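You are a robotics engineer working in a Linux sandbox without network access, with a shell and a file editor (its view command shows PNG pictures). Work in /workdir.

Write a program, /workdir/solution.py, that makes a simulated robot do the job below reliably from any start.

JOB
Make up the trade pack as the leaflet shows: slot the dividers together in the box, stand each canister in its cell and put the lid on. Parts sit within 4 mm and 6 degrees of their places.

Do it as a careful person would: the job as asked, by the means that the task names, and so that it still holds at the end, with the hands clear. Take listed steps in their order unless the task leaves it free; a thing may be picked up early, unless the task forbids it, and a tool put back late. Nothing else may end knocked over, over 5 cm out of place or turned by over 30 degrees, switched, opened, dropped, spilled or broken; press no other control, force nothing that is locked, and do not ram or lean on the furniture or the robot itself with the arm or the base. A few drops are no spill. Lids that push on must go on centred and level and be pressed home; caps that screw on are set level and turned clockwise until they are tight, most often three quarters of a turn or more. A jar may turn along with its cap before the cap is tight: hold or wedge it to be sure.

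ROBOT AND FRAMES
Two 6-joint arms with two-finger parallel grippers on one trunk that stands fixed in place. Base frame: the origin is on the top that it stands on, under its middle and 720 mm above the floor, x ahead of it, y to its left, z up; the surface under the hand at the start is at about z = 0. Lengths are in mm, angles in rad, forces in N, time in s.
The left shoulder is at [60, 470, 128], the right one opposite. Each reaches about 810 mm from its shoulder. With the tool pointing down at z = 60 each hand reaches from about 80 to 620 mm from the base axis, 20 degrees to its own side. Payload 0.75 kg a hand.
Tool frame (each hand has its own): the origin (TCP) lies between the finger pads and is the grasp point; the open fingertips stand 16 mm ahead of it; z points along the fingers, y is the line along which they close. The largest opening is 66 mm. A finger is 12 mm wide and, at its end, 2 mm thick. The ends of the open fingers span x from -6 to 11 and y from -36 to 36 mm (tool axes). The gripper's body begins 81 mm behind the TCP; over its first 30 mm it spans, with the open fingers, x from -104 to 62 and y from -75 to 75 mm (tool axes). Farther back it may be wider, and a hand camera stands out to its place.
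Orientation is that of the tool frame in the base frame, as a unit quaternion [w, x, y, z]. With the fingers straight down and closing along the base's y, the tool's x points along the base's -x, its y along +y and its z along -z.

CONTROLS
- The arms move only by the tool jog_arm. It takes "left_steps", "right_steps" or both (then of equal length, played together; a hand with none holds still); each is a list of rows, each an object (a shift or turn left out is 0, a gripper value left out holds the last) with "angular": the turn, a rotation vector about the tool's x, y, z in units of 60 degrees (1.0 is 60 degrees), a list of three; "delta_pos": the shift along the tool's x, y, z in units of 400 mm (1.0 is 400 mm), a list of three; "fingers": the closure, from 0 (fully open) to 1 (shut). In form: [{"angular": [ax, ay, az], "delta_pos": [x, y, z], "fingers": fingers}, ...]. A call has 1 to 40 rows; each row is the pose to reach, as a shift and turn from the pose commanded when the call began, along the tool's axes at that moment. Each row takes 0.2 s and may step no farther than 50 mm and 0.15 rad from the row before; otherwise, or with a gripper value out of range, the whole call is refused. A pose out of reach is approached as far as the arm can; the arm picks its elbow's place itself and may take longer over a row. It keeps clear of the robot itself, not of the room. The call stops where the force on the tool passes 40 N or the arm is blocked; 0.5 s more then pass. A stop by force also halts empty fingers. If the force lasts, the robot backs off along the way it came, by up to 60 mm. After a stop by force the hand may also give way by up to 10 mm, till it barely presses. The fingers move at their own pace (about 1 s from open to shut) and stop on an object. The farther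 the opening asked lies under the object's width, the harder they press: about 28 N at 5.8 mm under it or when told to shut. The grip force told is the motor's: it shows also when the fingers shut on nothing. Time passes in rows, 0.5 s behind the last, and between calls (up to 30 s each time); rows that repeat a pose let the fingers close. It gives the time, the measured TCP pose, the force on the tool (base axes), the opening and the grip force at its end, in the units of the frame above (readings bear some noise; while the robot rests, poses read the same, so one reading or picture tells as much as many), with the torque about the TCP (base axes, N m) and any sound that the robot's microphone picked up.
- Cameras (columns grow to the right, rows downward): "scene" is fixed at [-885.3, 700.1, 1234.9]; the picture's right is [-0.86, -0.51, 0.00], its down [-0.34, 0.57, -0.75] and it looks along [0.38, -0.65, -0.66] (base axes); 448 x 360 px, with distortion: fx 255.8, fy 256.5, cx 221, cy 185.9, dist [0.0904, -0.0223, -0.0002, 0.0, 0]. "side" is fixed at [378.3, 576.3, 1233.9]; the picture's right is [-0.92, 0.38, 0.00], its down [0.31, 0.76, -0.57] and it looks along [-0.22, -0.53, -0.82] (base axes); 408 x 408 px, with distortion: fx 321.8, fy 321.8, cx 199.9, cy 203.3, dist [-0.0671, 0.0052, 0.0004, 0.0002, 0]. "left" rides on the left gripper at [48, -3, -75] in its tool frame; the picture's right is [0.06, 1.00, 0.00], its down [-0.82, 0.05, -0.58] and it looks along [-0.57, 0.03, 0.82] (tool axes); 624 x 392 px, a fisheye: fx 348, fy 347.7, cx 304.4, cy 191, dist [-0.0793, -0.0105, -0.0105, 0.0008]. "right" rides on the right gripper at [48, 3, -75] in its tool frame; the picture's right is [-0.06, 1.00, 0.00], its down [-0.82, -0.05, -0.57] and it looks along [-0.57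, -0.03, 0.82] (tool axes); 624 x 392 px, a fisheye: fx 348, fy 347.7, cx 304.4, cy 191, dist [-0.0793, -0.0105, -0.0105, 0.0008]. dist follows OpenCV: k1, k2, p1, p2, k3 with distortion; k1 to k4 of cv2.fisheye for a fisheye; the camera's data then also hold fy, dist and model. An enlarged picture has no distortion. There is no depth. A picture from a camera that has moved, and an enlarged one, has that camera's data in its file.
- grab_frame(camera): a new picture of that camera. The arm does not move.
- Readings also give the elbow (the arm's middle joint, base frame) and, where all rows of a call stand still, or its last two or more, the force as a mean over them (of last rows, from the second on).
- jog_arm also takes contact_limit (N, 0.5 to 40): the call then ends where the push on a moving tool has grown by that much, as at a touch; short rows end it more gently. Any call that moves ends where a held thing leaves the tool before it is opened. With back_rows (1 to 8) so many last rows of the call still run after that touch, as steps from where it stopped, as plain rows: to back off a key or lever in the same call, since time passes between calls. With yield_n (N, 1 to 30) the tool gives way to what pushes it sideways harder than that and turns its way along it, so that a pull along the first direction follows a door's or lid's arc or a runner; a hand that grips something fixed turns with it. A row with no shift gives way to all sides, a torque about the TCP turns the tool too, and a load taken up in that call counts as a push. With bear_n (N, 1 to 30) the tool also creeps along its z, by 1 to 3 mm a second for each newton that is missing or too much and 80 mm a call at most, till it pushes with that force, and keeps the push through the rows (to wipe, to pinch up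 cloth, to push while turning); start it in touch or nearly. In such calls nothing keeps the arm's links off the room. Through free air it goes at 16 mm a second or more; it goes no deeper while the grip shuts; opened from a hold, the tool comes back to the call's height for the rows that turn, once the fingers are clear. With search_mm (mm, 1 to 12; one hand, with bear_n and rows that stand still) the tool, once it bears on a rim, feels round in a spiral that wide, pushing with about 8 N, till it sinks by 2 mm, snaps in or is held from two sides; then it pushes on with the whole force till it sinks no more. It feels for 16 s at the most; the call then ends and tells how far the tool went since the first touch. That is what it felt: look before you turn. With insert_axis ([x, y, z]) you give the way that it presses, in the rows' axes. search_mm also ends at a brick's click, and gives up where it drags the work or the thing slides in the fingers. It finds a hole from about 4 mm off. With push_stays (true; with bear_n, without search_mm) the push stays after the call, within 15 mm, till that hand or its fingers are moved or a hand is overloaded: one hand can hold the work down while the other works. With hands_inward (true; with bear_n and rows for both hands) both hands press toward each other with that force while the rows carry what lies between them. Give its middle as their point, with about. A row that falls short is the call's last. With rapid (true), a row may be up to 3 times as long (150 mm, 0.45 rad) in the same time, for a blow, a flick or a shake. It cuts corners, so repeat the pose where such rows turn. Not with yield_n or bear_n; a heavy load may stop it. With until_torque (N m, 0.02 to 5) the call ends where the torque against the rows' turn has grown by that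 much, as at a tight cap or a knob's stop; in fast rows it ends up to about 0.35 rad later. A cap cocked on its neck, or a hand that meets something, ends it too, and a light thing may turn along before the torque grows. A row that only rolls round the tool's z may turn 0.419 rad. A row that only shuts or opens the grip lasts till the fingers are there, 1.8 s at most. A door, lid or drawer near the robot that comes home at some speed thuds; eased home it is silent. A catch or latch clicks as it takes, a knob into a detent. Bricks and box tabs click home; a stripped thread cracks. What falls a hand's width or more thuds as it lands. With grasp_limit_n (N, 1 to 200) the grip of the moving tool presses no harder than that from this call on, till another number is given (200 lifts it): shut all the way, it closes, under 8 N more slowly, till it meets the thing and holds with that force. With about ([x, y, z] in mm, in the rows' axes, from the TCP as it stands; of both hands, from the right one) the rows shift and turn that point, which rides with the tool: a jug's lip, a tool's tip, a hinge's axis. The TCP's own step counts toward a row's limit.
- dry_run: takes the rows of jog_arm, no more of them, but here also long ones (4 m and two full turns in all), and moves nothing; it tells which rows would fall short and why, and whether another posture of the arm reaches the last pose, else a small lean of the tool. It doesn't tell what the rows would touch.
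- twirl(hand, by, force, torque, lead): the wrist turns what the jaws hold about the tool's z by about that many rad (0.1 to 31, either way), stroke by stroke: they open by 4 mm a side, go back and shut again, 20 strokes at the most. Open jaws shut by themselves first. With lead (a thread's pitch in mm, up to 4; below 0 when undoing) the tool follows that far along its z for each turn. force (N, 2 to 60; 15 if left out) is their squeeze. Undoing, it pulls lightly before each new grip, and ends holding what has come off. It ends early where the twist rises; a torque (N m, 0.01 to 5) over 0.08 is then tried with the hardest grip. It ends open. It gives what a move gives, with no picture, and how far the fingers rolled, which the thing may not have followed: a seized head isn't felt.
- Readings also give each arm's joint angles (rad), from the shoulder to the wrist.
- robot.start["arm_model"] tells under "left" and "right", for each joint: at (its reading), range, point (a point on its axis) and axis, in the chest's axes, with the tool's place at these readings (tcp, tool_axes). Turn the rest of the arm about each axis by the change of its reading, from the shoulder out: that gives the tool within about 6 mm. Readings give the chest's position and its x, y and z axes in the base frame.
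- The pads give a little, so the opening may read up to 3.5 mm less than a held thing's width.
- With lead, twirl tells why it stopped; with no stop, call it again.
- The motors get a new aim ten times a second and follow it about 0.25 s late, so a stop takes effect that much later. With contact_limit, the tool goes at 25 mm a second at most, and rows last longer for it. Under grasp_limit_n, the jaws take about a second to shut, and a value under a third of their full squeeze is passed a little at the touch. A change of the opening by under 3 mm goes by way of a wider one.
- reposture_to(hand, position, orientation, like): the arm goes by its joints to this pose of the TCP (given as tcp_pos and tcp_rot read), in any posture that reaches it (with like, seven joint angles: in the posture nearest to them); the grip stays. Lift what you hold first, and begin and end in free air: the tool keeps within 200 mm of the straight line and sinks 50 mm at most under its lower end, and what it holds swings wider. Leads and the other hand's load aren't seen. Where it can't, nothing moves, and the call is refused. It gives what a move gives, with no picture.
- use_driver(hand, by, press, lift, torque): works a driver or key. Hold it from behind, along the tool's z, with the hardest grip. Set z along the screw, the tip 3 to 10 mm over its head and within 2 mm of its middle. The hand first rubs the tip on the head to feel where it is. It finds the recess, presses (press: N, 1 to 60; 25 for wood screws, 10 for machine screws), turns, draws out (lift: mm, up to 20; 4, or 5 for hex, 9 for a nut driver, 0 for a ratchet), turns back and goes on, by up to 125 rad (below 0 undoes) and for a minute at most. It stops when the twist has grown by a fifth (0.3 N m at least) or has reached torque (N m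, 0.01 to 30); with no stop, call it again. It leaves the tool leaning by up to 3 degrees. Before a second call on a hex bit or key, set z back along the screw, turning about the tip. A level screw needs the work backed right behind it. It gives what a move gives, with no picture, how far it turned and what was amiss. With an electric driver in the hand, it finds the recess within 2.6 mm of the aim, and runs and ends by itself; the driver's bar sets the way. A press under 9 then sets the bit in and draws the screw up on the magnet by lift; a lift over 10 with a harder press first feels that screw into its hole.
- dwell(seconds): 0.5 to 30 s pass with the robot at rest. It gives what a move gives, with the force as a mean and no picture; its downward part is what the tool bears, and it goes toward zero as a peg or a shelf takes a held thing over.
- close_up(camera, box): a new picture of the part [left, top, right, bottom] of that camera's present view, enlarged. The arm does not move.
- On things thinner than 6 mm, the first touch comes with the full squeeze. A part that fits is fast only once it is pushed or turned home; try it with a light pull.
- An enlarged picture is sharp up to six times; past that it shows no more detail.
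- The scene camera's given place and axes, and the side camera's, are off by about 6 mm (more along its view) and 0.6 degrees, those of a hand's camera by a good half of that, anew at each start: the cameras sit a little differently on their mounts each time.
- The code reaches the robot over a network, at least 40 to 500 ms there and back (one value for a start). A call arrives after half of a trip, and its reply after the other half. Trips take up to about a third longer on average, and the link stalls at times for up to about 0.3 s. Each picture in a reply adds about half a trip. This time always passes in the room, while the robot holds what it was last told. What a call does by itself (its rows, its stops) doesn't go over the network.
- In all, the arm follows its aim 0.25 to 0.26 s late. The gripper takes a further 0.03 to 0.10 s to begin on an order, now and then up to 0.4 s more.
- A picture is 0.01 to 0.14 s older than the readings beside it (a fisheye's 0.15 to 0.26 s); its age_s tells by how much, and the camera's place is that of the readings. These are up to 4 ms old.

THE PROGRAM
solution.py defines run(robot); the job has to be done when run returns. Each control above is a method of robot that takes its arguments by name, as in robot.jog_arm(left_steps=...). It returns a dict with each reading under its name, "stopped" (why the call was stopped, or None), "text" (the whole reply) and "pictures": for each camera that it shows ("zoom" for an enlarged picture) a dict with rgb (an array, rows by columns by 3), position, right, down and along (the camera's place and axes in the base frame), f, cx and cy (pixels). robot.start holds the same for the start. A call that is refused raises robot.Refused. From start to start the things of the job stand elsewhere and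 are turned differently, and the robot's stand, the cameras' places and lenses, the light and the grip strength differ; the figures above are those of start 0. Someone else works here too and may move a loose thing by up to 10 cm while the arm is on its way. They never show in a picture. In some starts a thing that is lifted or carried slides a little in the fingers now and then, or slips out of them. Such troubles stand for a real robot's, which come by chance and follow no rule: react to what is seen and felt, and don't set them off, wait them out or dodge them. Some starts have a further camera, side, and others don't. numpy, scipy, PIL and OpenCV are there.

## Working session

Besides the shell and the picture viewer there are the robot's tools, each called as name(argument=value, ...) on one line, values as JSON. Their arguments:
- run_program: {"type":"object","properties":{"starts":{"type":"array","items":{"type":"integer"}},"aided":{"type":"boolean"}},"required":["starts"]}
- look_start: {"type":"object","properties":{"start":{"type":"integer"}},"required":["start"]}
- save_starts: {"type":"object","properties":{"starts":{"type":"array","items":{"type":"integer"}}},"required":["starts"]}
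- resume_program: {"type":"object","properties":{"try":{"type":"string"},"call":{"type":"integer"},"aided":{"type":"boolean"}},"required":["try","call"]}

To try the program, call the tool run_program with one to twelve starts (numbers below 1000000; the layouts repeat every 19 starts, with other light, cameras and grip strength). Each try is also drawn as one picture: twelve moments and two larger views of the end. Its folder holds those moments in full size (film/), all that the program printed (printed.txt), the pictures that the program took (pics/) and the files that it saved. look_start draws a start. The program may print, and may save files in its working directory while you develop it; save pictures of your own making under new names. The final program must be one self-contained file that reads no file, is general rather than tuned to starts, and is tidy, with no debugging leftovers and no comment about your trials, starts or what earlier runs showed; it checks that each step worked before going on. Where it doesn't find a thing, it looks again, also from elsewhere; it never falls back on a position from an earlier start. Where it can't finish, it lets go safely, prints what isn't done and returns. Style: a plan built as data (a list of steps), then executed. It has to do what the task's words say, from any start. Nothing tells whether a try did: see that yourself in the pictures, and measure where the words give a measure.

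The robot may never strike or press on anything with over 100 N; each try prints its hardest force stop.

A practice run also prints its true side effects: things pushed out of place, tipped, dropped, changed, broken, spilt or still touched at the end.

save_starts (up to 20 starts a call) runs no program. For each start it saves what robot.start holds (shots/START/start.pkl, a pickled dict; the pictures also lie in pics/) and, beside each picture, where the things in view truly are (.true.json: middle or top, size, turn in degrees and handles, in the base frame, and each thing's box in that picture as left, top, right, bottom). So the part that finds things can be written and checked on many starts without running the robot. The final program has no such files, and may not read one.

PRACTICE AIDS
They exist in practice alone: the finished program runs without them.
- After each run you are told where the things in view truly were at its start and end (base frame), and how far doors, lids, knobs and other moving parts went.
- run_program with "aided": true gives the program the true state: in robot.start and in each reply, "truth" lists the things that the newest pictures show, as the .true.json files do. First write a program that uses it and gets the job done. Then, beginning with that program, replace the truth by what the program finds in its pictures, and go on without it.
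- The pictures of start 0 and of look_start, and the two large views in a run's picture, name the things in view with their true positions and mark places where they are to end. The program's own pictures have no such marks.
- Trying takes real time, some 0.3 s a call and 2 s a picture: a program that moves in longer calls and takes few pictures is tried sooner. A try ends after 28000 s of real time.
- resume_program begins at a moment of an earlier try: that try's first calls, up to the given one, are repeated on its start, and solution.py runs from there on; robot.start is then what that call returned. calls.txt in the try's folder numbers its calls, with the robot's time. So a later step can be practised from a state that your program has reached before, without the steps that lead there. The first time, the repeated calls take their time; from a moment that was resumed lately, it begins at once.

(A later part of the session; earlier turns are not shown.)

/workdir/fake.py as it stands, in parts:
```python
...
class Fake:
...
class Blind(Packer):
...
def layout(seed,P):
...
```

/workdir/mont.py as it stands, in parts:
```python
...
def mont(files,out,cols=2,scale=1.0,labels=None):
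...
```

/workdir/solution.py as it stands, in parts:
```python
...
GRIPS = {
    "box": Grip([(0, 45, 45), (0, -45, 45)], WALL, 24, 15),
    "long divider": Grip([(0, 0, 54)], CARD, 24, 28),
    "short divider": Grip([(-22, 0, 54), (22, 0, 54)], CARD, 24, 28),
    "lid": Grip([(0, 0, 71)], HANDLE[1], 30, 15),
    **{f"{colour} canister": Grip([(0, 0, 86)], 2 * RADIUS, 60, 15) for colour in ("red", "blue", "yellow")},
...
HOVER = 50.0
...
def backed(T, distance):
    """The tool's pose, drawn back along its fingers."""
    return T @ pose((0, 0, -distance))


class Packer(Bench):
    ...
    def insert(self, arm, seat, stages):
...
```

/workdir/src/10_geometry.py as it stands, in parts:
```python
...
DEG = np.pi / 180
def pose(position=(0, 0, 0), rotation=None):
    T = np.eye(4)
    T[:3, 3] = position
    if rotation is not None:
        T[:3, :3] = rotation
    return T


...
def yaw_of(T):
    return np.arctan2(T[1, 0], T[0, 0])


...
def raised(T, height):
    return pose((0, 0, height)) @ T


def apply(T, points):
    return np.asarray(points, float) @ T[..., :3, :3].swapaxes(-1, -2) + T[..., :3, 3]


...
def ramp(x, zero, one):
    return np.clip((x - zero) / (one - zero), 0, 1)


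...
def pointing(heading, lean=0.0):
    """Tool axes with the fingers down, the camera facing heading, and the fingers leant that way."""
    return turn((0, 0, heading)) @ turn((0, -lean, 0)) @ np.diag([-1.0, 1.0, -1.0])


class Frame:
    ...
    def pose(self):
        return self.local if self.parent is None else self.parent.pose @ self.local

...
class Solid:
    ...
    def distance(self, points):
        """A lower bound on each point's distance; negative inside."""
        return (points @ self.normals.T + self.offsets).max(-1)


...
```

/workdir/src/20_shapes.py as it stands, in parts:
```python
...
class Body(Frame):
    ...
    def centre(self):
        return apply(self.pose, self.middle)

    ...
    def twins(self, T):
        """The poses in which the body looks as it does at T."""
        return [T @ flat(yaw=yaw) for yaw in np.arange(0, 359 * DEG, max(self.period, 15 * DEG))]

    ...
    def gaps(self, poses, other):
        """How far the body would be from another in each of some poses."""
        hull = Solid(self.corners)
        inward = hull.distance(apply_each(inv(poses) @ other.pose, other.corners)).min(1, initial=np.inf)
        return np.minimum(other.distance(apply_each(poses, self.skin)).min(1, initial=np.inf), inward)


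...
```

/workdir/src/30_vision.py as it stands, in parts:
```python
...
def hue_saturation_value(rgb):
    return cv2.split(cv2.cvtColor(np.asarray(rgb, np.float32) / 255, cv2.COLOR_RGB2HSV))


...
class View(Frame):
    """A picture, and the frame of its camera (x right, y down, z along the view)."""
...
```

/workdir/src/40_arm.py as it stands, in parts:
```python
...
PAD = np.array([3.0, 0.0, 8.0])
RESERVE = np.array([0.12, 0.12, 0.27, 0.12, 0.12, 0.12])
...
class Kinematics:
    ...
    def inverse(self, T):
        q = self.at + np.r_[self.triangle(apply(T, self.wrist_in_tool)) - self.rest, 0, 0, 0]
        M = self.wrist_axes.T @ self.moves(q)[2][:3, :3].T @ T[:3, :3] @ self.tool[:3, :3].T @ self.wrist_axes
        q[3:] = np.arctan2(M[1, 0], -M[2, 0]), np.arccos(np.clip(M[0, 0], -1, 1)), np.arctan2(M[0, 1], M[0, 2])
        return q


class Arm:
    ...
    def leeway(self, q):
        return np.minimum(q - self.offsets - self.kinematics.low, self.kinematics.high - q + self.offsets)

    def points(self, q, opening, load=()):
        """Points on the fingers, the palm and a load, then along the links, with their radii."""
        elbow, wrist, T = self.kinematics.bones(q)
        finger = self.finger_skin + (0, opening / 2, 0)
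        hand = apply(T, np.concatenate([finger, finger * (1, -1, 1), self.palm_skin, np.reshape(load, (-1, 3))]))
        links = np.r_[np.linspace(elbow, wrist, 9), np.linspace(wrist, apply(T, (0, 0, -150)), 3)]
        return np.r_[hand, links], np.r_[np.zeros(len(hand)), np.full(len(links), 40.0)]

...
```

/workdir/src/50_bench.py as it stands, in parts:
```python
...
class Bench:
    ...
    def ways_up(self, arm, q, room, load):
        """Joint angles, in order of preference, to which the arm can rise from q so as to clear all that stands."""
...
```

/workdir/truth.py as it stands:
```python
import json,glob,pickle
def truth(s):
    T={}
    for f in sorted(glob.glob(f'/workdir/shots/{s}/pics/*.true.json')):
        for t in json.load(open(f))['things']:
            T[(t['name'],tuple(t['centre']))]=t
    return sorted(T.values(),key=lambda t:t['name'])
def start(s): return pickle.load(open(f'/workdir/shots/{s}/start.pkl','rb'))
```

View /workdir/runs/011_start0/film.png

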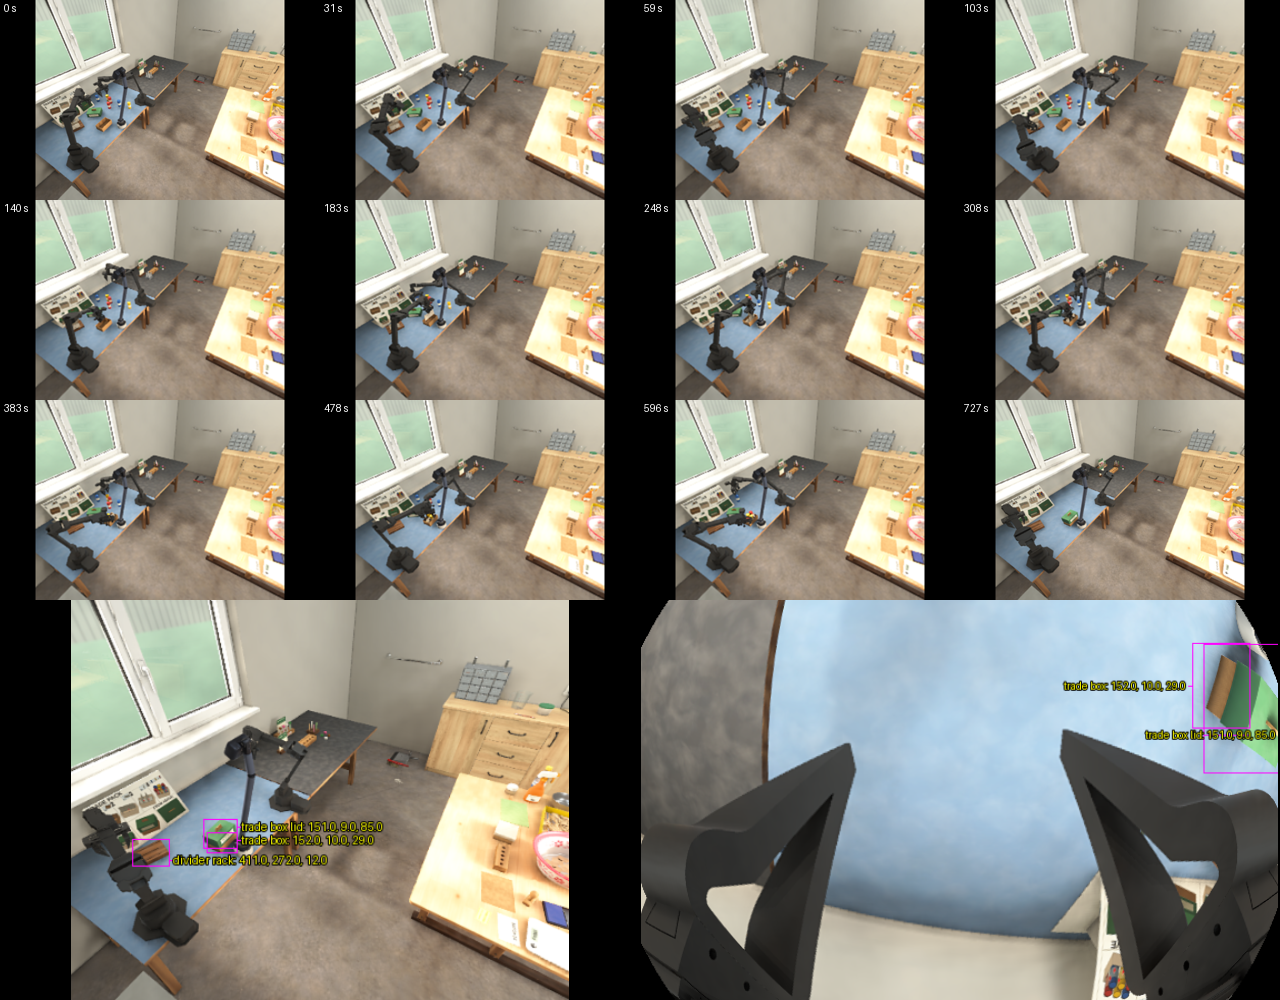

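```bash
cd /workdir && for s in 10 12 13 15; do echo "--- $s"; tail -n 14 runs/011_start$s/notes.txt | cut -c1-220; done; tail -n 32 runs/011_start0/notes.txt | cut -c1-220
```

```text
--- 10
[34] locate long divider 0.92/118/1.00 [-0.2 -0.9  0. ] tools [ 0.  -0.  -0.2]
[36] locate long divider 0.90/135/1.00 [-0.1  0.   0. ] tools [0.  0.  0.3]
[36] grasp error [ 0.03 -0.46  0.37  0.06 -0.06  0.14]
[37] gripped 1.6
[42] locate box 1.00/240/1.00 [-0.1 -1.  -0. ] long divider 0.91/333/0.89 [ 0.6 -0.4 -0.4] tools [-0.5 -0.3  0.4] [-0.2  0.4 -0.9]
[42]   miss [ 3.35 -1.34 73.62 -0.13  0.67 -0.16] F [  9.  -16.7   3.7] w 1.6
[45] locate box 1.00/243/1.00 [-0.1  0.1  0. ] long divider 0.87/339/0.91 [ 0.1 -0.  -0.1] tools [-0.2 -0.2 -0.1] [-0.1  0.2  1. ]
[45]   miss [-1.    1.11 78.06  0.51 -0.04 -0.11] F [-6.5 12.5 -5.3] w 1.6
[48] locate box 1.00/226/1.00 [-0.1 -0.2  0. ] long divider 0.90/344/0.92 [-0.3 -0.   0.1] tools [-0.1 -0.2  0.2] [-0.2  0.1  0.4]
[48]   miss [-0.67  0.52 64.37  0.31 -0.1  -0.05] F [ 1.5 -3.3  3. ] w 1.6
[51] locate box 1.00/224/0.97 [-0.1  0.3  0. ] long divider 0.84/333/0.77 [ 0. -0.  0.] tools [-0.2 -0.2  0.1] [-0.1  0.2  0.1]
[51]   miss [ 0.39 -0.33 38.05 -0.38 -0.11  0.07] F [ 0.1 -0.7  2.3] w 1.6
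[54] locate box 0.89/323/0.99 [ 0.5  0.2 -0. ] long divider 0.82/207/0.14 [-0.8 -0.1  0.2] tools [-0.3 -0.5  0.2] [-0.5  0.4 -0.5]
[54] TROUBLE it, or the box, does not show where it should
--- 12
[99] locate short divider 0.82/132/0.97 [-0.4 -0.1 -0.1] tools [ 0.  -0.   0.3]
[101] locate short divider 0.82/141/0.98 [0.2 0.4 0. ] tools [0.  0.  0.1]
[102] grasp error [-0.32  0.57  0.09  0.27 -0.04 -0.2 ]
[103] gripped 1.9
[109] locate box 0.93/306/0.84 [1.1 0.6 0. ] short divider 0.92/291/0.83 [ 0.2 -0.   0.6] tools [ 0.7 -0.8  0.6] [-0.7 -0.8  2.9]
[109]   miss [-0.59 -1.46 79.3   0.51  0.36  0.06] F [ 0.5 -1.4  2.9] w 1.9
[112] locate box 0.93/322/0.85 [-0.3  0.2 -0. ] short divider 0.98/300/0.81 [ 0.1  0.  -0. ] tools [-0.5 -0.   0.1] [-0.2  0.6 -1.6]
[112]   miss [ 1.49  0.65 61.78  0.42 -0.11  0.  ] F [ 1.3 -2.2  3.4] w 1.9
[115] locate box 0.92/322/0.85 [-0.1 -0.1  0. ] short divider 0.99/297/0.83 [ 0.1 -0.  -0. ] tools [-0.1 -0.1  0.1] [-0.1  0.1 -0.1]
[115]   miss [-0.04 -0.9  59.41 -0.11 -0.05 -0.06] F [ 0.  -2.5  2.4] w 1.9
[118] locate box 0.92/356/0.86 [ 0.5 -0.7  0. ] short divider 0.91/283/0.59 [ 0.1 -0.1 -0.2] tools [-0.2  0.2  0.2] [0.2 0.2 0.1]
[118]   miss [ 0.12  0.18 41.48 -0.19 -0.1  -0.12] F [ 0.7 -2.2  3.3] w 1.9
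[121] locate box 0.90/406/0.85 [ 0.4 -0.1 -0. ] short divider 0.96/209/0.23 [-0.2 -0.5 -0.1] tools [-0.2  0.1  0.3] [ 0.   0.3 -0.3]
[121] TROUBLE it, or the box, does not show where it should
--- 13
[294] locate box 0.82/168/0.56 [-0.9  0.6 -0. ] blue canister 0.65/238/0.60 [ 0.6 -0.1 -2.5] tools [ 0.2  0.7 -0.9] [-0.7  0.4 -2.6]
[294]   miss [  1.67  -2.11 110.18  -0.41  -0.83  -0.09] F [ 3.9 14.4  5.1] w 36.6
[297] locate box 0.86/179/0.58 [-0.8  0.1  0. ] blue canister 0.61/238/0.51 [ 0.   0.2 -0.1] tools [-0.  -0.3  0.2] [ 0.4 -0.1 -0.2]
[297]   miss [-1.28 -0.77 71.25  0.61 -0.14 -0.48] F [ 4.9 16.4  2.8] w 36.6
[300] locate box 0.86/176/0.61 [-0.1  0.1  0. ] blue canister 0.58/239/0.50 [-0.  -0.   0.2] tools [0.2 0.2 0.3] [-0.1  0.   0.4]
[300]   miss [-1.35  1.45 72.85  0.37  0.32  0.13] F [ 1.5  2.8 -3.1] w 36.6
[303] locate box 0.84/175/0.60 [-0.5  0.  -0. ] blue canister 0.61/237/0.44 [-0.1  0.  -0.2] tools [-0.1 -0.1  0.1] [ 0.1 -0.2 -0.5]
[303]   miss [ 0.3  -2.42 77.65 -0.25 -0.13  0.23] F [ 1.1  5.5 -0.5] w 36.6
[306] locate box 0.82/179/0.59 [0.  0.2 0. ] blue canister 0.60/241/0.46 [-0.  -0.   0.1] tools [-0.1  0.1  0. ] [-0.1 -0.1  0.3]
[306]   miss [ 0.2   1.16 72.23  0.15 -0.13 -0.15] F [ 3.1 10.6  0.5] w 36.6
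[309] locate box 0.87/201/0.61 [0.8 0.2 0. ] blue canister 0.53/222/0.35 [ 0.5  0.3 -0. ] tools [ 0.8 -0.1 -0.5] [-0.   1.   0.6]
[309]   miss [ 1.71  0.82 50.85 -0.51 -0.38 -0.09] F [ 3.9 14.7  2.8] w 36.6
[312] locate box 0.86/250/0.53 [ 0.5  0.4 -0. ] blue canister 0.56/109/0.19 [ 0.  -0.7 -0.6] tools [ 0.3  0.1 -0.2] [-0.1  0.4 -0. ]
[312] TROUBLE it, or the box, does not show where it should
--- 15
[84] locate short divider 0.89/113/0.98 [ 0.1  0.1 -0.2] tools [-0.   0.  -0.2]
[86] locate short divider 0.97/112/0.99 [ 0.4  0.1 -0.1] tools [ 0.  -0.   0.1]
[86] grasp error [-0.2  -0.61 -0.01 -0.16  0.1   0.07]
[87] gripped 1.9
[93] locate box 0.99/305/0.90 [-0.6 -1.7  0. ] short divider 0.90/288/0.75 [-0.5  0.2  0.8] tools [ 2.  -0.9  3. ] [1.2 0.6 1.9]
[93]   miss [ 0.31  1.35 78.19  0.2   0.13  0.05] F [ 1.5 -1.9  4. ] w 1.9
[96] locate box 0.98/321/0.96 [ 0.  -0.2 -0. ] short divider 0.94/289/0.72 [-0.   0.1 -0.2] tools [-0.4  0.3  0. ] [-0.4 -0.2 -0.9]
[96]   miss [ 0.33  0.79 60.97  0.12  0.17  0.15] F [ 0.4 -1.7  3.6] w 1.9
[99] locate box 0.97/373/0.94 [ 0.1  0.3 -0. ] short divider 0.88/245/0.59 [-0.1 -0.  -0.2] tools [ 0.1  0.2 -0.3] [-0.1  0.3 -0.2]
[99]   miss [-0.63  0.17 39.71 -0.12  0.01 -0.15] F [ 0.5 -2.5  3. ] w 1.9
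[102] locate box 0.96/388/0.87 [0.2 0.5 0. ] short divider 0.85/203/0.57 [ 0.  -0.1  0.2] tools [-0.1  0.1 -0.1] [-0.1  0.   0.3]
[102]   miss [ 0.53 -0.42 18.27  0.    0.05 -0.06] F [ 0.9 -0.2  2.8] w 1.9
[105] locate box 0.97/423/0.86 [ 0.3  0.2 -0. ] short divider 0.78/119/0.26 [ 0.9  0.7 -0.8] tools [-0.4 -0.2 -0.6] [ 0.1 -0.2 -0.6]
[105] TROUBLE it, or the box, does not show where it should
[309] grasp error [ 0.15  0.04  0.56 -0.09  0.1   0.33]
[310] gripped 37.0
[316] locate box 0.76/223/0.60 [ 0.4  1.8 -0. ] blue canister 0.69/228/0.87 [ 0.2 -0.3 -0.4] tools [ 0.1  0.7 -0.8] [ 0.9 -0.2  0.3]
[316]   miss [ -0.26  -2.57 109.06  -0.88  -1.25   0.15] F [1.  9.8 2.2] w 37.0
[319] locate box 0.78/252/0.59 [-0.6  0.7  0. ] blue canister 0.70/223/0.82 [0.1 0.1 0. ] tools [ 0.1 -1.   0.2] [-0.7 -0.1  1. ]
[319]   miss [ 2.38  0.26 75.4  -0.39 -0.56 -0.05] F [ 0.  -0.2  3.1] w 37.0
[322] locate box 0.77/257/0.63 [-0.2  0.3 -0. ] blue canister 0.71/223/0.87 [-0.  0.  0.] tools [-0.3 -0.  -0. ] [-0.1  0.3 -0.3]
[322]   miss [ 0.7  -0.63 74.59 -0.23  0.02  0.02] F [0.9 4.5 0.5] w 37.0
[325] locate box 0.75/291/0.55 [-0.5 -0.5 -0. ] blue canister 0.66/213/0.92 [ 0.1  0.  -0.5] tools [-0.2 -0.5 -0.1] [-0.5  0.   0.1]
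[325]   miss [ 1.18  0.16 48.96  0.34  0.12 -0.24] F [0.2 2.2 2.2] w 37.0
[328] locate box 0.72/351/0.55 [-0.3 -0.4  0. ] blue canister 0.76/111/0.98 [-1.1  0.5  0.6] tools [ 0.2 -0.7 -0.2] [-0.6 -0.4  0.5]
[328]   miss [-0.32 -0.9  -0.52  0.17  0.93 -0.01] F [-0.5  0.   7.5] w 37.0
[332] locate box 0.73/349/0.54 [ 0.2  0.8 -0. ] blue canister 0.86/127/0.98 [ 0.1  1.6 -0.6] tools [-0.9  0.6  0.5] [ 0.4  1.1 -0.5]
[332]   miss [-0.28  0.72 -1.13  0.45 -0.18 -0.44] F [ 0.5  1.7 -4.6] w 45.2
[332] == pick lid left [395.62  25.24  42.  ] lean 0.0 36.31 -85.32
[334] locate lid 1.00/102/0.87 [-0.7  0.1  0. ] tools [-0.1 -0.   0.8]
[336] locate lid 1.00/74/0.80 [ 0.  0. -0.] tools [ 0.   0.  -0.5]
[338] locate lid 1.00/78/0.78 [0.2 0.3 0. ] tools [ 0.  -0.   0.1]
[339] grasp error [-0.56 -1.93 -2.07  0.19 -0.   -0.16]
[340] gripped 5.0
[346] locate box 0.86/167/0.62 [ 2.7 -6.1  0. ] lid 0.96/255/0.78 [-0.2 -0.5  0.3] tools [ 2.4 -0.3  2.4] [ 0.7 -0.5 -2.2]
[346]   miss [-5.33  3.99 72.37 -1.31 -0.37  0.67] F [  2.6 -12.5   3. ] w 5.0
[349] locate box 0.86/163/0.63 [-0.3 -0.8  0. ] lid 0.95/252/0.76 [ 0.1 -0.1 -0. ] tools [ 0.2 -0.4  0.8] [-0.4  0.   0.2]
[349]   miss [-1.55  1.28 70.69 -0.09 -0.14 -0.19] F [-2.3 10.6 -3.6] w 5.0
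[352] locate box 0.89/188/0.87 [-0.4  0.6  0. ] lid 0.99/300/0.75 [ 0.3  0.1 -0.2] tools [ 1.1 -0.3  0.3] [ 0.2 -0.9 -0.1]
[352]   miss [ 1.06 -1.42 24.25  0.16  0.45 -0.65] F [0.9 1.9 1.7] w 5.0
[355] locate box 0.92/166/1.00 [ 0.  -0.2  0. ] lid 1.00/301/0.75 [-0.  0.  0.] tools [ 0.1 -0.2  0.3] [-0.2 -0.1  0.2]
[355]   miss [ 0.36 -0.99 22.52 -0.09  0.52  0.05] F [  1.9 -13.3   1.5] w 5.0
[358] locate box 0.99/126/1.00 [ 0.3  1.1 -0. ] lid 0.99/307/0.76 [-1.1 -0.6  0. ] tools [-1.2  0.1 -1.8] [-0.1  0.2 -0.3]
[358]   miss [ 0.81 -1.32  1.47 -0.27  0.1  -0.2 ] F [ 1.7 -4.4  7.8] w 5.0
[362] locate box 0.99/127/0.49 [-0.1  0.1 -0. ] lid 0.99/314/0.79 [-0.1 -0.1 -0.2] tools [-0.7  0.1  0. ] [-0.3  0.6 -0. ]
[362]   miss [ 0.66 -1.42  1.29 -0.34  0.25 -0.18] F [ 1.7 -2.  -3.8] w 12.9
```

```bash
cd /workdir && cat mont.py && python3 mont.py v/a.png 4 0.5 runs/011_start10/o054_*.jpg runs/011_start12/o121_*.jpg runs/011_start13/o312_*.jpg runs/011_start15/o105_*.jpg
```

```text
import sys,cv2,numpy as np
def mont(files,out,cols=2,scale=1.0,labels=None):
    ims=[cv2.imread(f) if isinstance(f,str) else f for f in files]
    ims=[cv2.resize(i,None,fx=scale,fy=scale,interpolation=cv2.INTER_CUBIC if scale>1 else cv2.INTER_AREA) for i in ims]
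    h=max(i.shape[0] for i in ims); w=max(i.shape[1] for i in ims)
    rows=(len(ims)+cols-1)//cols
    M=np.zeros((rows*h,cols*w,3),np.uint8)
    for k,i in enumerate(ims):
        i=i.copy()
        lab=labels[k] if labels else (files[k][-32:] if isinstance(files[k],str) else '')
        cv2.putText(i,str(lab),(3,12),0,0.4,(0,0,0),3);cv2.putText(i,str(lab),(3,12),0,0.4,(0,255,255),1)
        M[k//cols*h:k//cols*h+i.shape[0],k%cols*w:k%cols*w+i.shape[1]]=i
    cv2.imwrite(out,M)
if __name__=='__main__':
    mont(sys.argv[4:],sys.argv[1],int(sys.argv[2]),float(sys.argv[3]))
```

View /workdir/v/a.png

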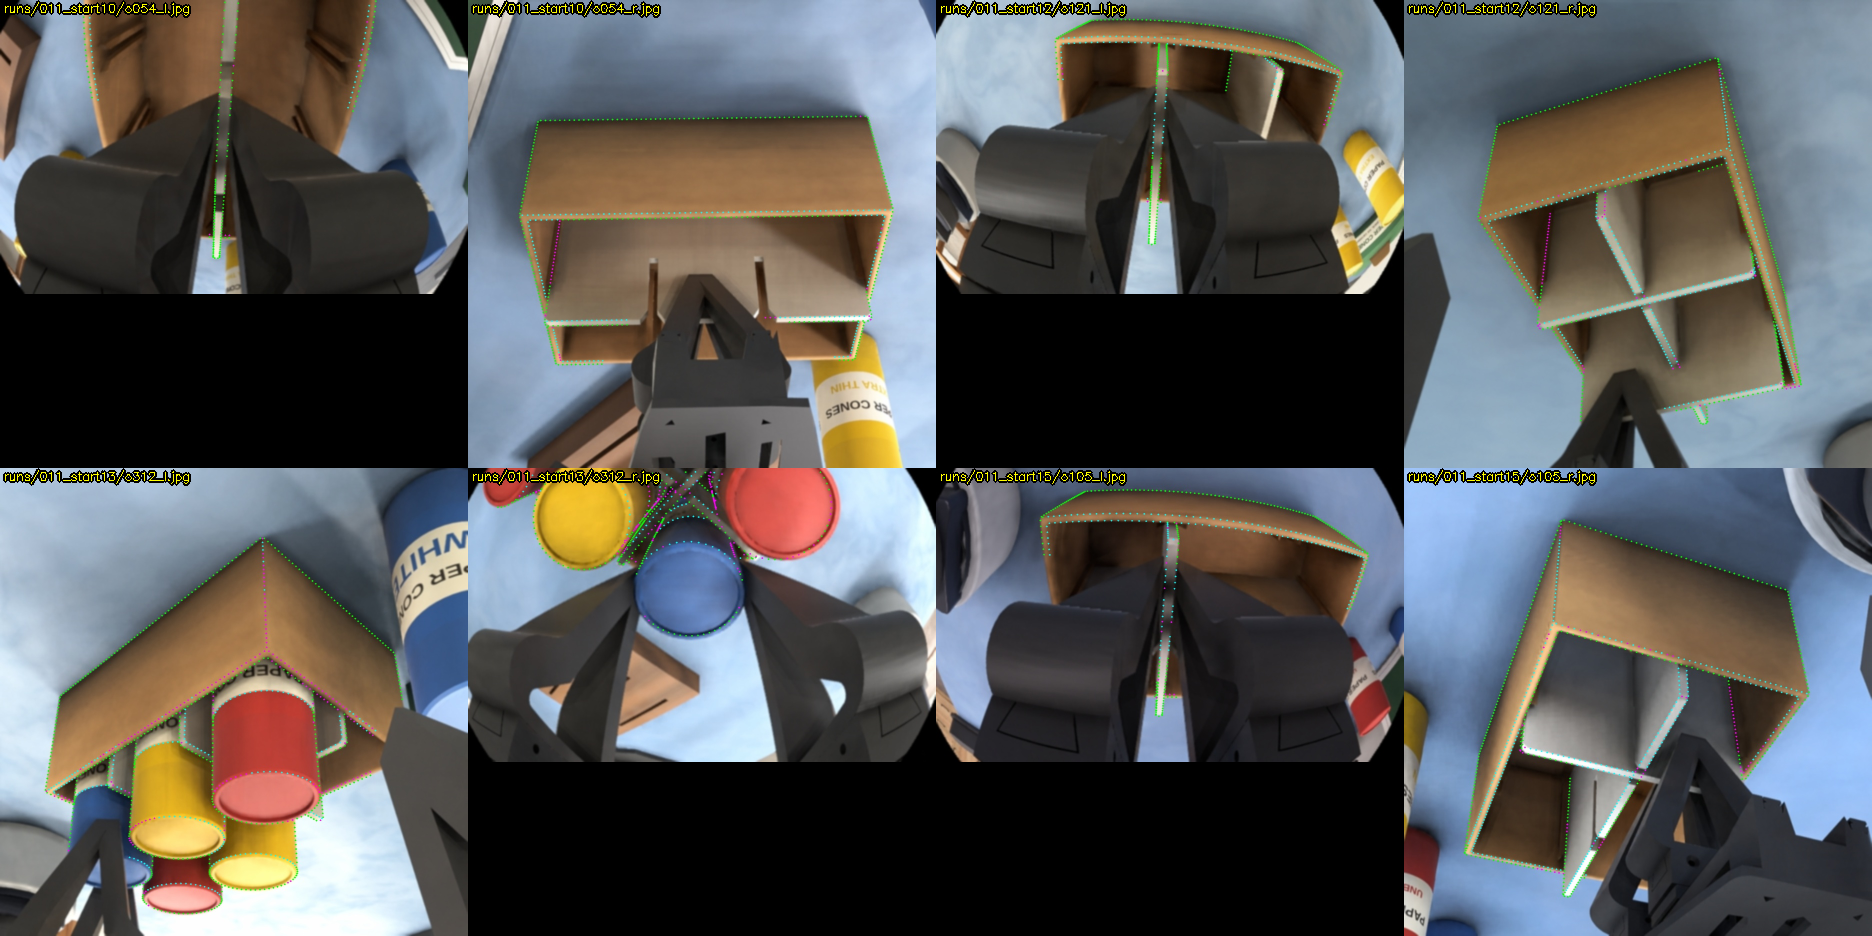

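```bash
cd /workdir && grep -B6 -A6 "not where" runs/011_start13/notes.txt | cut -c1-200; tail -n 7 runs/011_start11/notes.txt | cut -c1-200; grep leaflet runs/011_start*/notes.txt
cat > t13.py <<'E'
from fake import *
for seed,name in ((1,'lid'),(14,'lid'),(11,'lid'),(2,'blue canister'),(7,'blue canister')):
    R=Fake(start(seed%19));P=R.P=Blind(R);layout(seed,P)
    print(seed,'leaflet',P.leaflet.pose[:2,3],yaw_of(P.leaflet.pose)/DEG,'wall',P.fixtures[2].solids[0].corners[:,0].min())
    for b in P.things:
        if b.name==name:
            print('  ',b.centre,round(yaw_of(b.pose)/DEG),[ (round(norm((b.centre-a.kinematics.shoulder)[:2])),round(np.arctan2(*(b.centre-a.kinematics.shoulder)[1::-1])/DEG)) for a in P.arms],'gaps',{o.name:round(g) for o in P.scene if o is not b and (g:=b.gaps(b.pose[None],o)[0])<70})
a=P.arms[1];print(a.kinematics.low,a.kinematics.high,np.array(start(0)['arm_model']['right']['range']).T)
E
OMP_NUM_THREADS=1 python3 t13.py
```

```text
[117]   miss [ 2.54  0.29 -0.58  0.19 -2.25  0.14] F [ 1.  -2.5  9.4] w 1.8
[121] locate box 0.98/347/0.67 [-0.1  0.1  0. ] short divider 0.80/165/0.87 [-1.5  0.6  0.7] tools [0.2 0.1 0.1] [-0.1  0.2  0.5]
[121]   miss [ 0.99  0.86  0.09  0.4  -0.7  -0.  ] F [ 1.4 -1.5 -4.5] w 9.8
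[121] == pick short divider left [149.31 220.58  40.07] lean 0.0 -101.66 -99.19
[124] locate short divider 0.48/63/0.79 [-0.3  0.4 -0.1] tools [-0.7 -0.   1. ]
[124] find rack [195.43 208.17  14.35] 0.9 245 0.93
[124] TROUBLE it is not where it was
[124] == pick short divider left [149.15 220.25  40.08] lean 0.0 -101.92 -99.19
[126] locate short divider 0.76/81/0.98 [0.4 1.1 0.1] tools [ 0.  -0.1  2.1]
[128] locate short divider 0.80/96/0.97 [-0.   0.2 -0. ] tools [ 0.1  0.1 -1.3]
[130] locate short divider 0.86/104/1.00 [0.2 0.1 0.2] tools [ 0.  -0.  -0.2]
[131] grasp error [ 0.4  -1.1   0.63  0.27  0.1  -0.25]
[132] gripped 2.0
[310]   miss [-0.24  0.58 -0.39  1.48  1.44  0.07] F [-0.2  0.6 -3.9] w 44.9
[310] == pick lid right [ 506.43 -182.13   42.  ] lean 0.0 -171.09 -9.34
[311] TROUBLE there is no clear way
[311] == pick lid right [ 506.43 -182.13   42.  ] lean 0.0 -171.09 -9.34
[312] TROUBLE there is no clear way
[312] == pick lid right [ 506.43 -182.13   42.  ] lean 0.0 -171.09 -9.34
[313] TROUBLE there is no clear way
runs/011_start0/notes.txt:[30] leaflet [616.  140.  132.5] 745 ['yellow canister']
runs/011_start10/notes.txt:[30] leaflet [496.   52.  132.5] 595 []
runs/011_start11/notes.txt:[30] leaflet [524.  164.  132.5] 635 []
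runs/011_start12/notes.txt:[30] leaflet [648.   60.  132.5] 750 ['blue canister']
runs/011_start13/notes.txt:[30] leaflet [580.  156.  132.5] 690 []
runs/011_start15/notes.txt:[30] leaflet [580.  188.  132.5] 695 []
1 leaflet [623. 153.] -87.0 wall 730.3583009148346
   [ 592. -210.   42.] 103 [(863, -52), (592, 26)] gaps {'box': 39}
14 leaflet [593.  91.] -78.0 wall 731.0526985425417
   [ 612. -305.   42.] 107 [(952, -55), (576, 17)] gaps {'wall': 50}
11 leaflet [529. 161.] -95.0 wall 643.4354943428617
   [ 511. -182.   42.] -171 [(793, -55), (535, 33)] gaps {'leaflet': 59, 'wall': 53}
2 leaflet [530. -45.] -92.0 wall 633.770109114868
   [ 176. -246.   47.] 144 [(725, -81), (252, 63)] gaps {'box': 66}
   [ 518. -277.   47.] 156 [(876, -58), (497, 23)] gaps {'leaflet': 3}
7 leaflet [431. 195.] -93.0 wall 538.3583009148346
   [480. -97.  47.] 134 [(705, -53), (562, 42)] gaps {'leaflet': 60, 'wall': 40}
   [ 190. -196.   47.] -63 [(679, -79), (303, 65)] gaps {'red canister': 57, 'lid': 47}
[-2.92 -1.69  0.45 -1.7   0.3  -2.92] [2.92 1.09 2.98 1.7  2.07 2.92] [[-3.05 -1.82  0.    0.03 -3.05 -1.83 -3.05]
 [ 3.05  1.22  0.    3.11  3.05  2.2   3.05]]
```

```bash
cd /workdir && cat > t13.py <<'E'
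from fake import *
def why(P,arm,q,opening,part,load=()):
    pts,r=arm.points(q,opening,load);return min(((b.distance(pts)-r).min()-10*(b in P.fixtures),b.name[:4]) for b in P.scene if b is not part)
for seed,name in ((1,'lid'),(14,'lid'),(11,'lid'),(2,'blue canister'),(7,'blue canister')):
    R=Fake(start(seed%19));P=R.P=Blind(R);layout(seed,P);arm=P.arms[1];grip=GRIPS[name]
    part=max([b for b in P.things if b.name==name],key=lambda b:b.centre[0]);print(seed)
    for lean in (0,10,20,30,40):
        Rr=pointing(0,lean*DEG);grasp=pose(grip.points[0]-Rr@PAD,Rr);O=[]
        for pl in part.twins(part.pose):
            T=pl@grasp;Q=[arm.kinematics.inverse(s) for s in (T,backed(T,HOVER),raised(T,grip.lift))]
            st=max((-arm.leeway(q)/RESERVE).max() for q in Q);j=np.argmax(np.max([-arm.leeway(q)/RESERVE for q in Q],0))
            g=min(why(P,arm,q,grip.opening,part) for q in Q)
            load=apply(inv(grasp),part.skin);room=functools.partial(P.gap,arm,opening=grip.width,load=load,without=[part],alone=True)
            if st<1.3: O.append((-g[0],f'yaw {yaw_of(pl)/DEG:.0f} st {st:.1f} j{j} gap {g[0]:.0f} {g[1]} up {len(list(P.ways_up(arm,Q[2],room,load)))}'))
        print('  ',lean,[o[1] for o in sorted(O)[:2]])
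E
OMP_NUM_THREADS=1 python3 t13.py; python3 - <<'E'
import sys;sys.path.insert(0,'/workdir')
from truth import *
for s in (2,21,40):
    try: print([t for t in truth(s) if t['name']=='leaflet'])
    except Exception as e: print(e)
E
```

```text
1
   0 ['yaw 103 st 0.9 j2 gap 20 wall up 0', 'yaw -77 st 0.9 j2 gap 20 wall up 0']
   10 ['yaw -77 st 0.9 j2 gap 20 wall up 4', 'yaw 103 st 0.9 j2 gap 14 wall up 0']
   20 ['yaw -77 st 0.9 j2 gap 31 wall up 4', 'yaw 103 st 0.9 j2 gap 11 wall up 1']
   30 ['yaw -77 st 0.9 j2 gap 41 leaf up 4', 'yaw 103 st -0.0 j2 gap -0 wall up 4']
   40 ['yaw -77 st 1.0 j1 gap 34 leaf up 4', 'yaw 103 st -0.5 j2 gap -8 wall up 5']
14
   0 ['yaw 107 st 0.9 j2 gap 10 wall up 0', 'yaw -73 st 0.9 j2 gap -2 wall up 0']
   10 ['yaw -73 st 0.9 j2 gap 1 wall up 3', 'yaw 107 st 0.9 j2 gap -1 wall up 3']
   20 ['yaw -73 st 0.9 j2 gap 8 wall up 0', 'yaw 107 st 0.9 j2 gap -11 wall up 4']
   30 ['yaw -73 st 0.9 j2 gap 14 wall up 0', 'yaw 107 st 0.9 j2 gap -21 wall up 4']
   40 ['yaw -73 st 0.9 j2 gap 20 wall up 1', 'yaw 107 st 0.9 j2 gap -29 wall up 4']
11
   0 ['yaw -171 st -1.6 j5 gap 9 wall up 3', 'yaw 9 st -1.5 j2 gap -27 wall up 0']
   10 ['yaw 9 st -2.7 j2 gap -16 wall up 0', 'yaw -171 st 0.9 j2 gap -18 wall up 5']
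   20 ['yaw 9 st -3.5 j2 gap 2 wall up 4', 'yaw -171 st 1.0 j4 gap -38 wall up 4']
   30 ['yaw 9 st -3.3 j4 gap 16 wall up 6']
   40 ['yaw 9 st -1.8 j4 gap 41 wall up 7']
2
   0 ['yaw -84 st -2.5 j2 gap -25 leaf up 4', 'yaw 96 st -2.5 j2 gap -29 leaf up 5']
   10 ['yaw 96 st -2.8 j2 gap -22 leaf up 4', 'yaw 51 st -3.3 j2 gap -30 leaf up 5']
   20 ['yaw 96 st -3.1 j2 gap -18 leaf up 4', 'yaw 66 st -3.9 j2 gap -20 leaf up 6']
   30 ['yaw 96 st -3.3 j2 gap -12 leaf up 4', 'yaw 51 st -3.5 j4 gap -17 leaf up 6']
   40 ['yaw 81 st -4.3 j2 gap -3 leaf up 4', 'yaw 66 st -4.2 j4 gap -7 leaf up 6']
7
   0 ['yaw 179 st -0.1 j2 gap -49 wall up 3', 'yaw -166 st -0.2 j2 gap -49 wall up 3']
   10 ['yaw 44 st -1.9 j2 gap -39 wall up 0', 'yaw 59 st -1.8 j2 gap -39 wall up 2']
   20 ['yaw -1 st -2.5 j2 gap -30 wall up 0', 'yaw -76 st 0.9 j2 gap -33 wall up 0']
   30 ['yaw -1 st -3.2 j2 gap -34 wall up 3', 'yaw 14 st -3.5 j2 gap -37 wall up 3']
   40 ['yaw -1 st -3.7 j2 gap -15 wall up 0', 'yaw 14 st -2.8 j4 gap -20 wall up 0']
[]
[]
[]
```

```bash
cd /workdir && ls shots | tr '\n' ' '; ls shots/7 shots/7/pics; python3 - <<'E'
import cv2,glob
from mont import mont
I=[];Lb=[]
for s in (7,2,14):
    for c in ('scene','side'):
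        f=sorted(glob.glob(f'shots/{s}/pics/*{c}.png')+glob.glob(f'runs/*_start{s+95}/pics/*{c}.png'))
        if f: I.append(cv2.imread(f[0]));Lb.append(f[0])
mont(I,'v/a.png',3,1.5,Lb)
E
```

```text
0 1 10 11 12 13 14 15 16 17 18 19 2 3 4 5 6 7 8 9 shots/7:
pics
start.pkl

shots/7/pics:
000_left.json
000_left.png
000_left.true.json
000_right.json
000_right.png
000_right.true.json
000_scene.json
000_scene.png
000_scene.true.json
000_side.json
000_side.png
000_side.true.json
```

View /workdir/v/a.png

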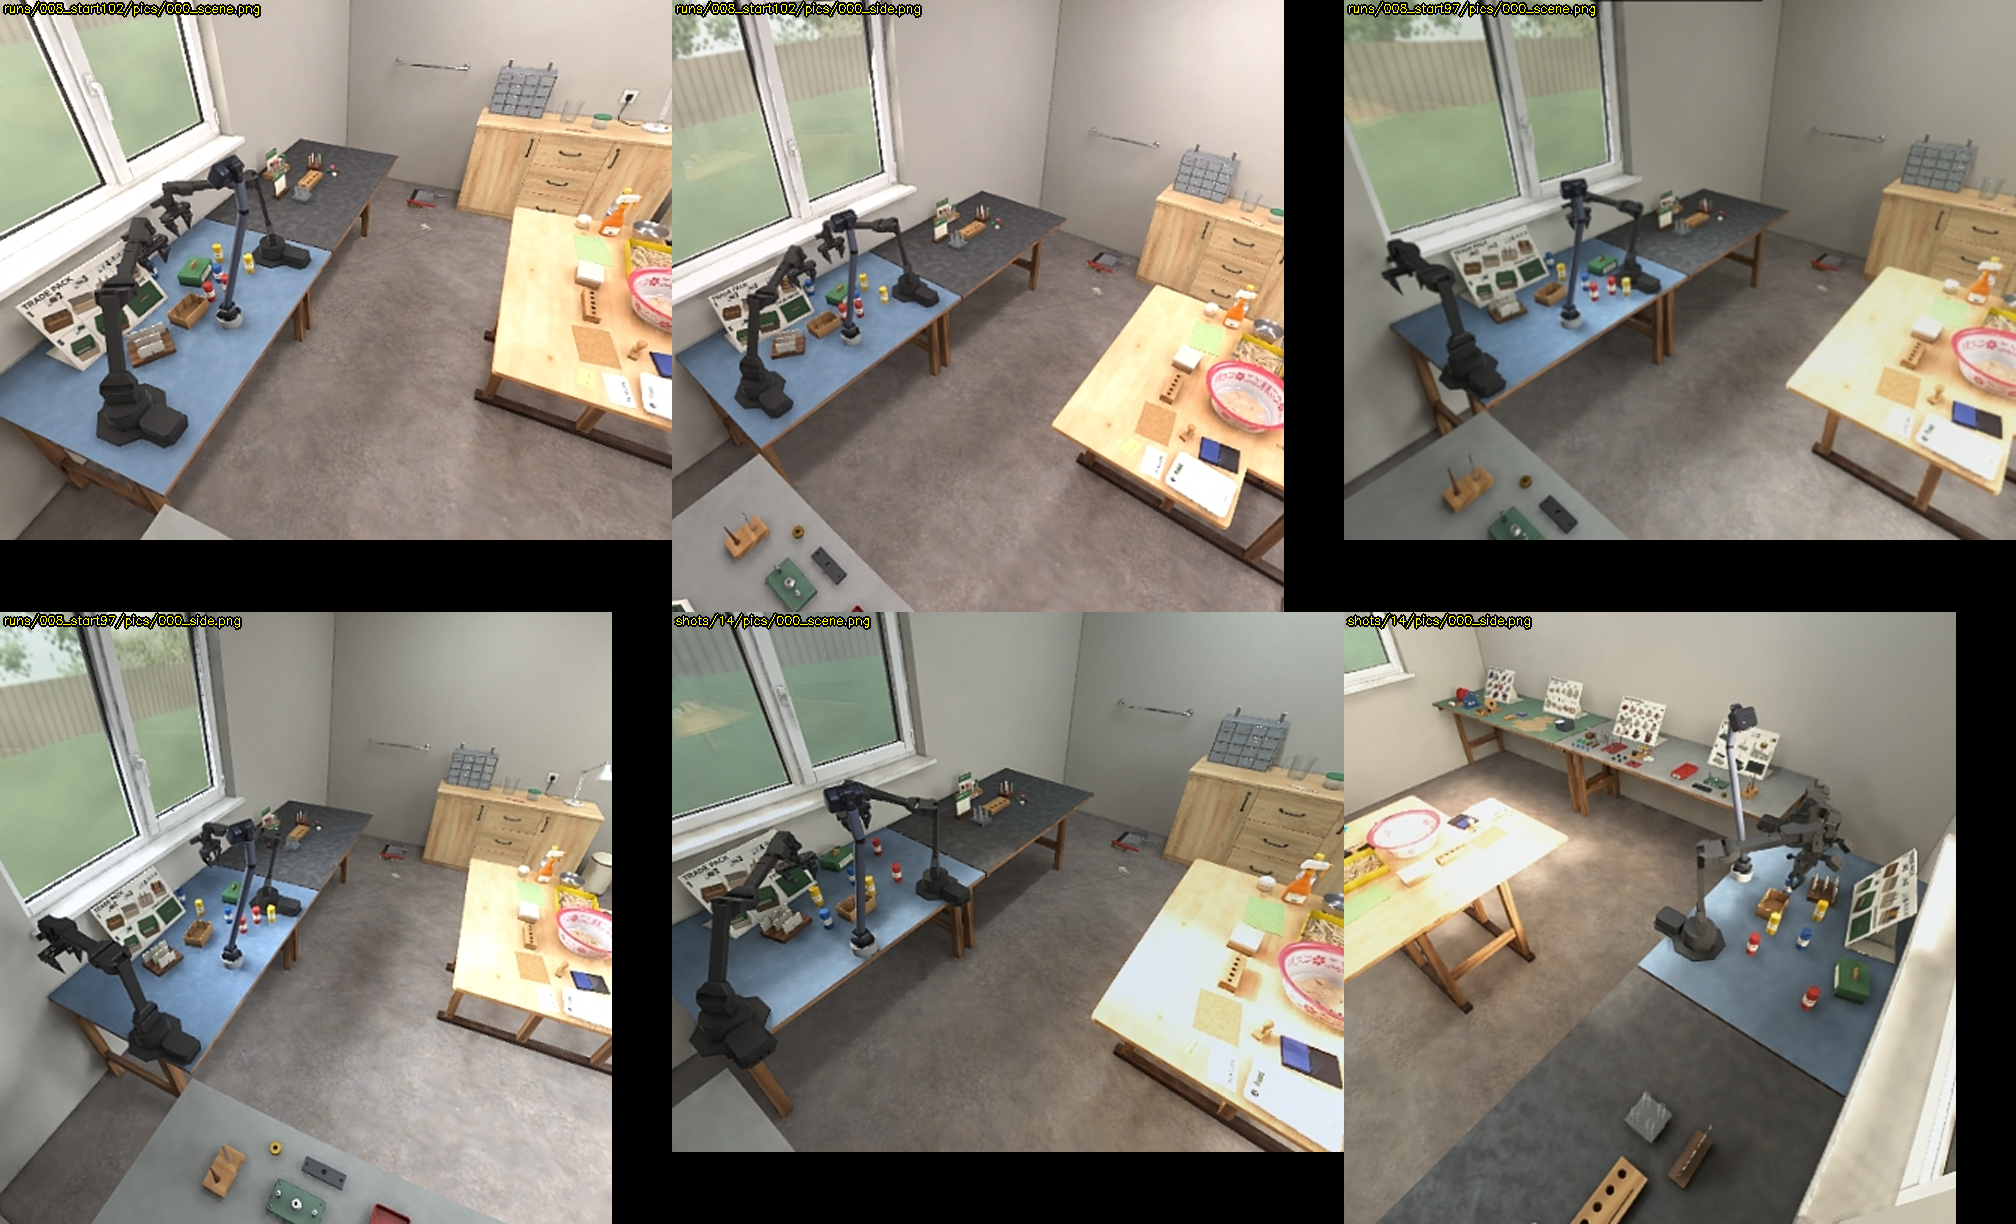

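```bash
cd /workdir && grep -h mount runs/011_start*/notes.txt; cat > t14.py <<'E'
from dev import *
L=load('runs/011_start13');I=[]
g={'left':None,'right':None}
import re
G=[np.array(list(map(float,l.split('[')[-1].strip(']\n').split()))) for l in open('runs/011_start13/notes.txt') if 'mount' in l]
for i in (293,294,311,312):
    m,kw,r=L[i];p=list(r['pictures'].values())[0];gn=G[kw['camera']=='right'];v=View(p,None,None,gn)
    rgb=v.rgb*(1+(gn-1)*ramp(v.rgb.max(2,keepdims=True),240,180));h,s,val=hue_saturation_value(rgb)
    k=392/v.size[1]
    I+=[cv2.resize(x,None,fx=k,fy=k) for x in (rgb.clip(0,255).astype(np.uint8)[...,::-1],cv2.applyColorMap((s*255).astype(np.uint8),cv2.COLORMAP_JET),cv2.cvtColor((v.colours['blue']*255).astype(np.uint8),cv2.COLOR_GRAY2BGR))]
    if i==312: print([(round(h[y,x]),round(float(s[y,x]),2),round(float(val[y,x]),2)) for x,y in ((295,160),(280,130),(310,190),(295,80),(500,100),(50,80))])
mont(I,'v/a.png',3,.7)
E
OMP_NUM_THREADS=1 python3 t14.py; python3 - <<'E'
import re,glob,collections,numpy as np
D=collections.defaultdict(list)
for f in glob.glob('/workdir/runs/011*/notes.txt'):
    for l in open(f):
        if ' locate ' in l:
            for n,s,c,a in re.findall(r'([a-z ]+) ([\d.]+)/(\d+)/(-?[\d.]+)',l.split('locate')[1]): D[n.strip()].append((float(s),float(a)))
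for n,v in D.items(): print(n,len(v),np.percentile(v,[0,5,50],axis=0).T.round(2).tolist())
E
```

```text
[2] mount [-0.87  1.17 -0.5 ] 0.98 192 [1.   1.05 1.13]
[4] mount [-1.82 -0.91 -5.85] 0.98 192 [1.01 1.   1.04]
[2] mount [ 1.84 -1.89  5.93] 0.99 192 [1.01 1.   1.01]
[4] mount [-1.06  6.9  -0.96] 0.97 192 [1.   1.01 1.01]
[2] mount [-0.66  3.46 -1.73] 0.98 192 [1.01 1.   1.03]
[4] mount [ 2.42  2.31 -3.28] 0.94 192 [1.   1.   1.02]
[2] mount [ 2.61  2.35 -2.02] 0.99 192 [1.   1.02 1.09]
[4] mount [-0.35 -1.7   0.24] 0.98 192 [1.02 1.   1.04]
[2] mount [-2.21 -3.1  -8.43] 0.98 192 [1.   1.02 1.07]
[4] mount [ 2.45 -2.69 -0.72] 0.94 192 [1.01 1.   1.02]
[2] mount [-1.17  1.59 -0.71] 0.99 192 [1.06 1.06 1.  ]
[4] mount [ 1.54  0.74 -3.47] 0.95 192 [1.17 1.08 1.  ]
[(219, 0.46, 0.72), (219, 0.52, 0.69), (220, 0.46, 0.75), (227, 0.28, 0.24), (211, 0.23, 0.93), (213, 0.3, 0.83)]
box 224 [[0.72, 0.78, 0.93], [0.47, 0.53, 0.72]]
long divider 56 [[0.73, 0.76, 0.89], [0.14, 0.75, 0.97]]
short divider 87 [[0.48, 0.76, 0.87], [0.23, 0.47, 0.83]]
yellow canister 57 [[0.62, 0.73, 0.84], [0.75, 0.8, 0.92]]
red canister 53 [[0.64, 0.7, 0.77], [0.83, 0.87, 0.95]]
blue canister 50 [[0.53, 0.57, 0.72], [0.19, 0.39, 0.86]]
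lid 9 [[0.95, 0.95, 0.99], [0.75, 0.75, 0.78]]
```

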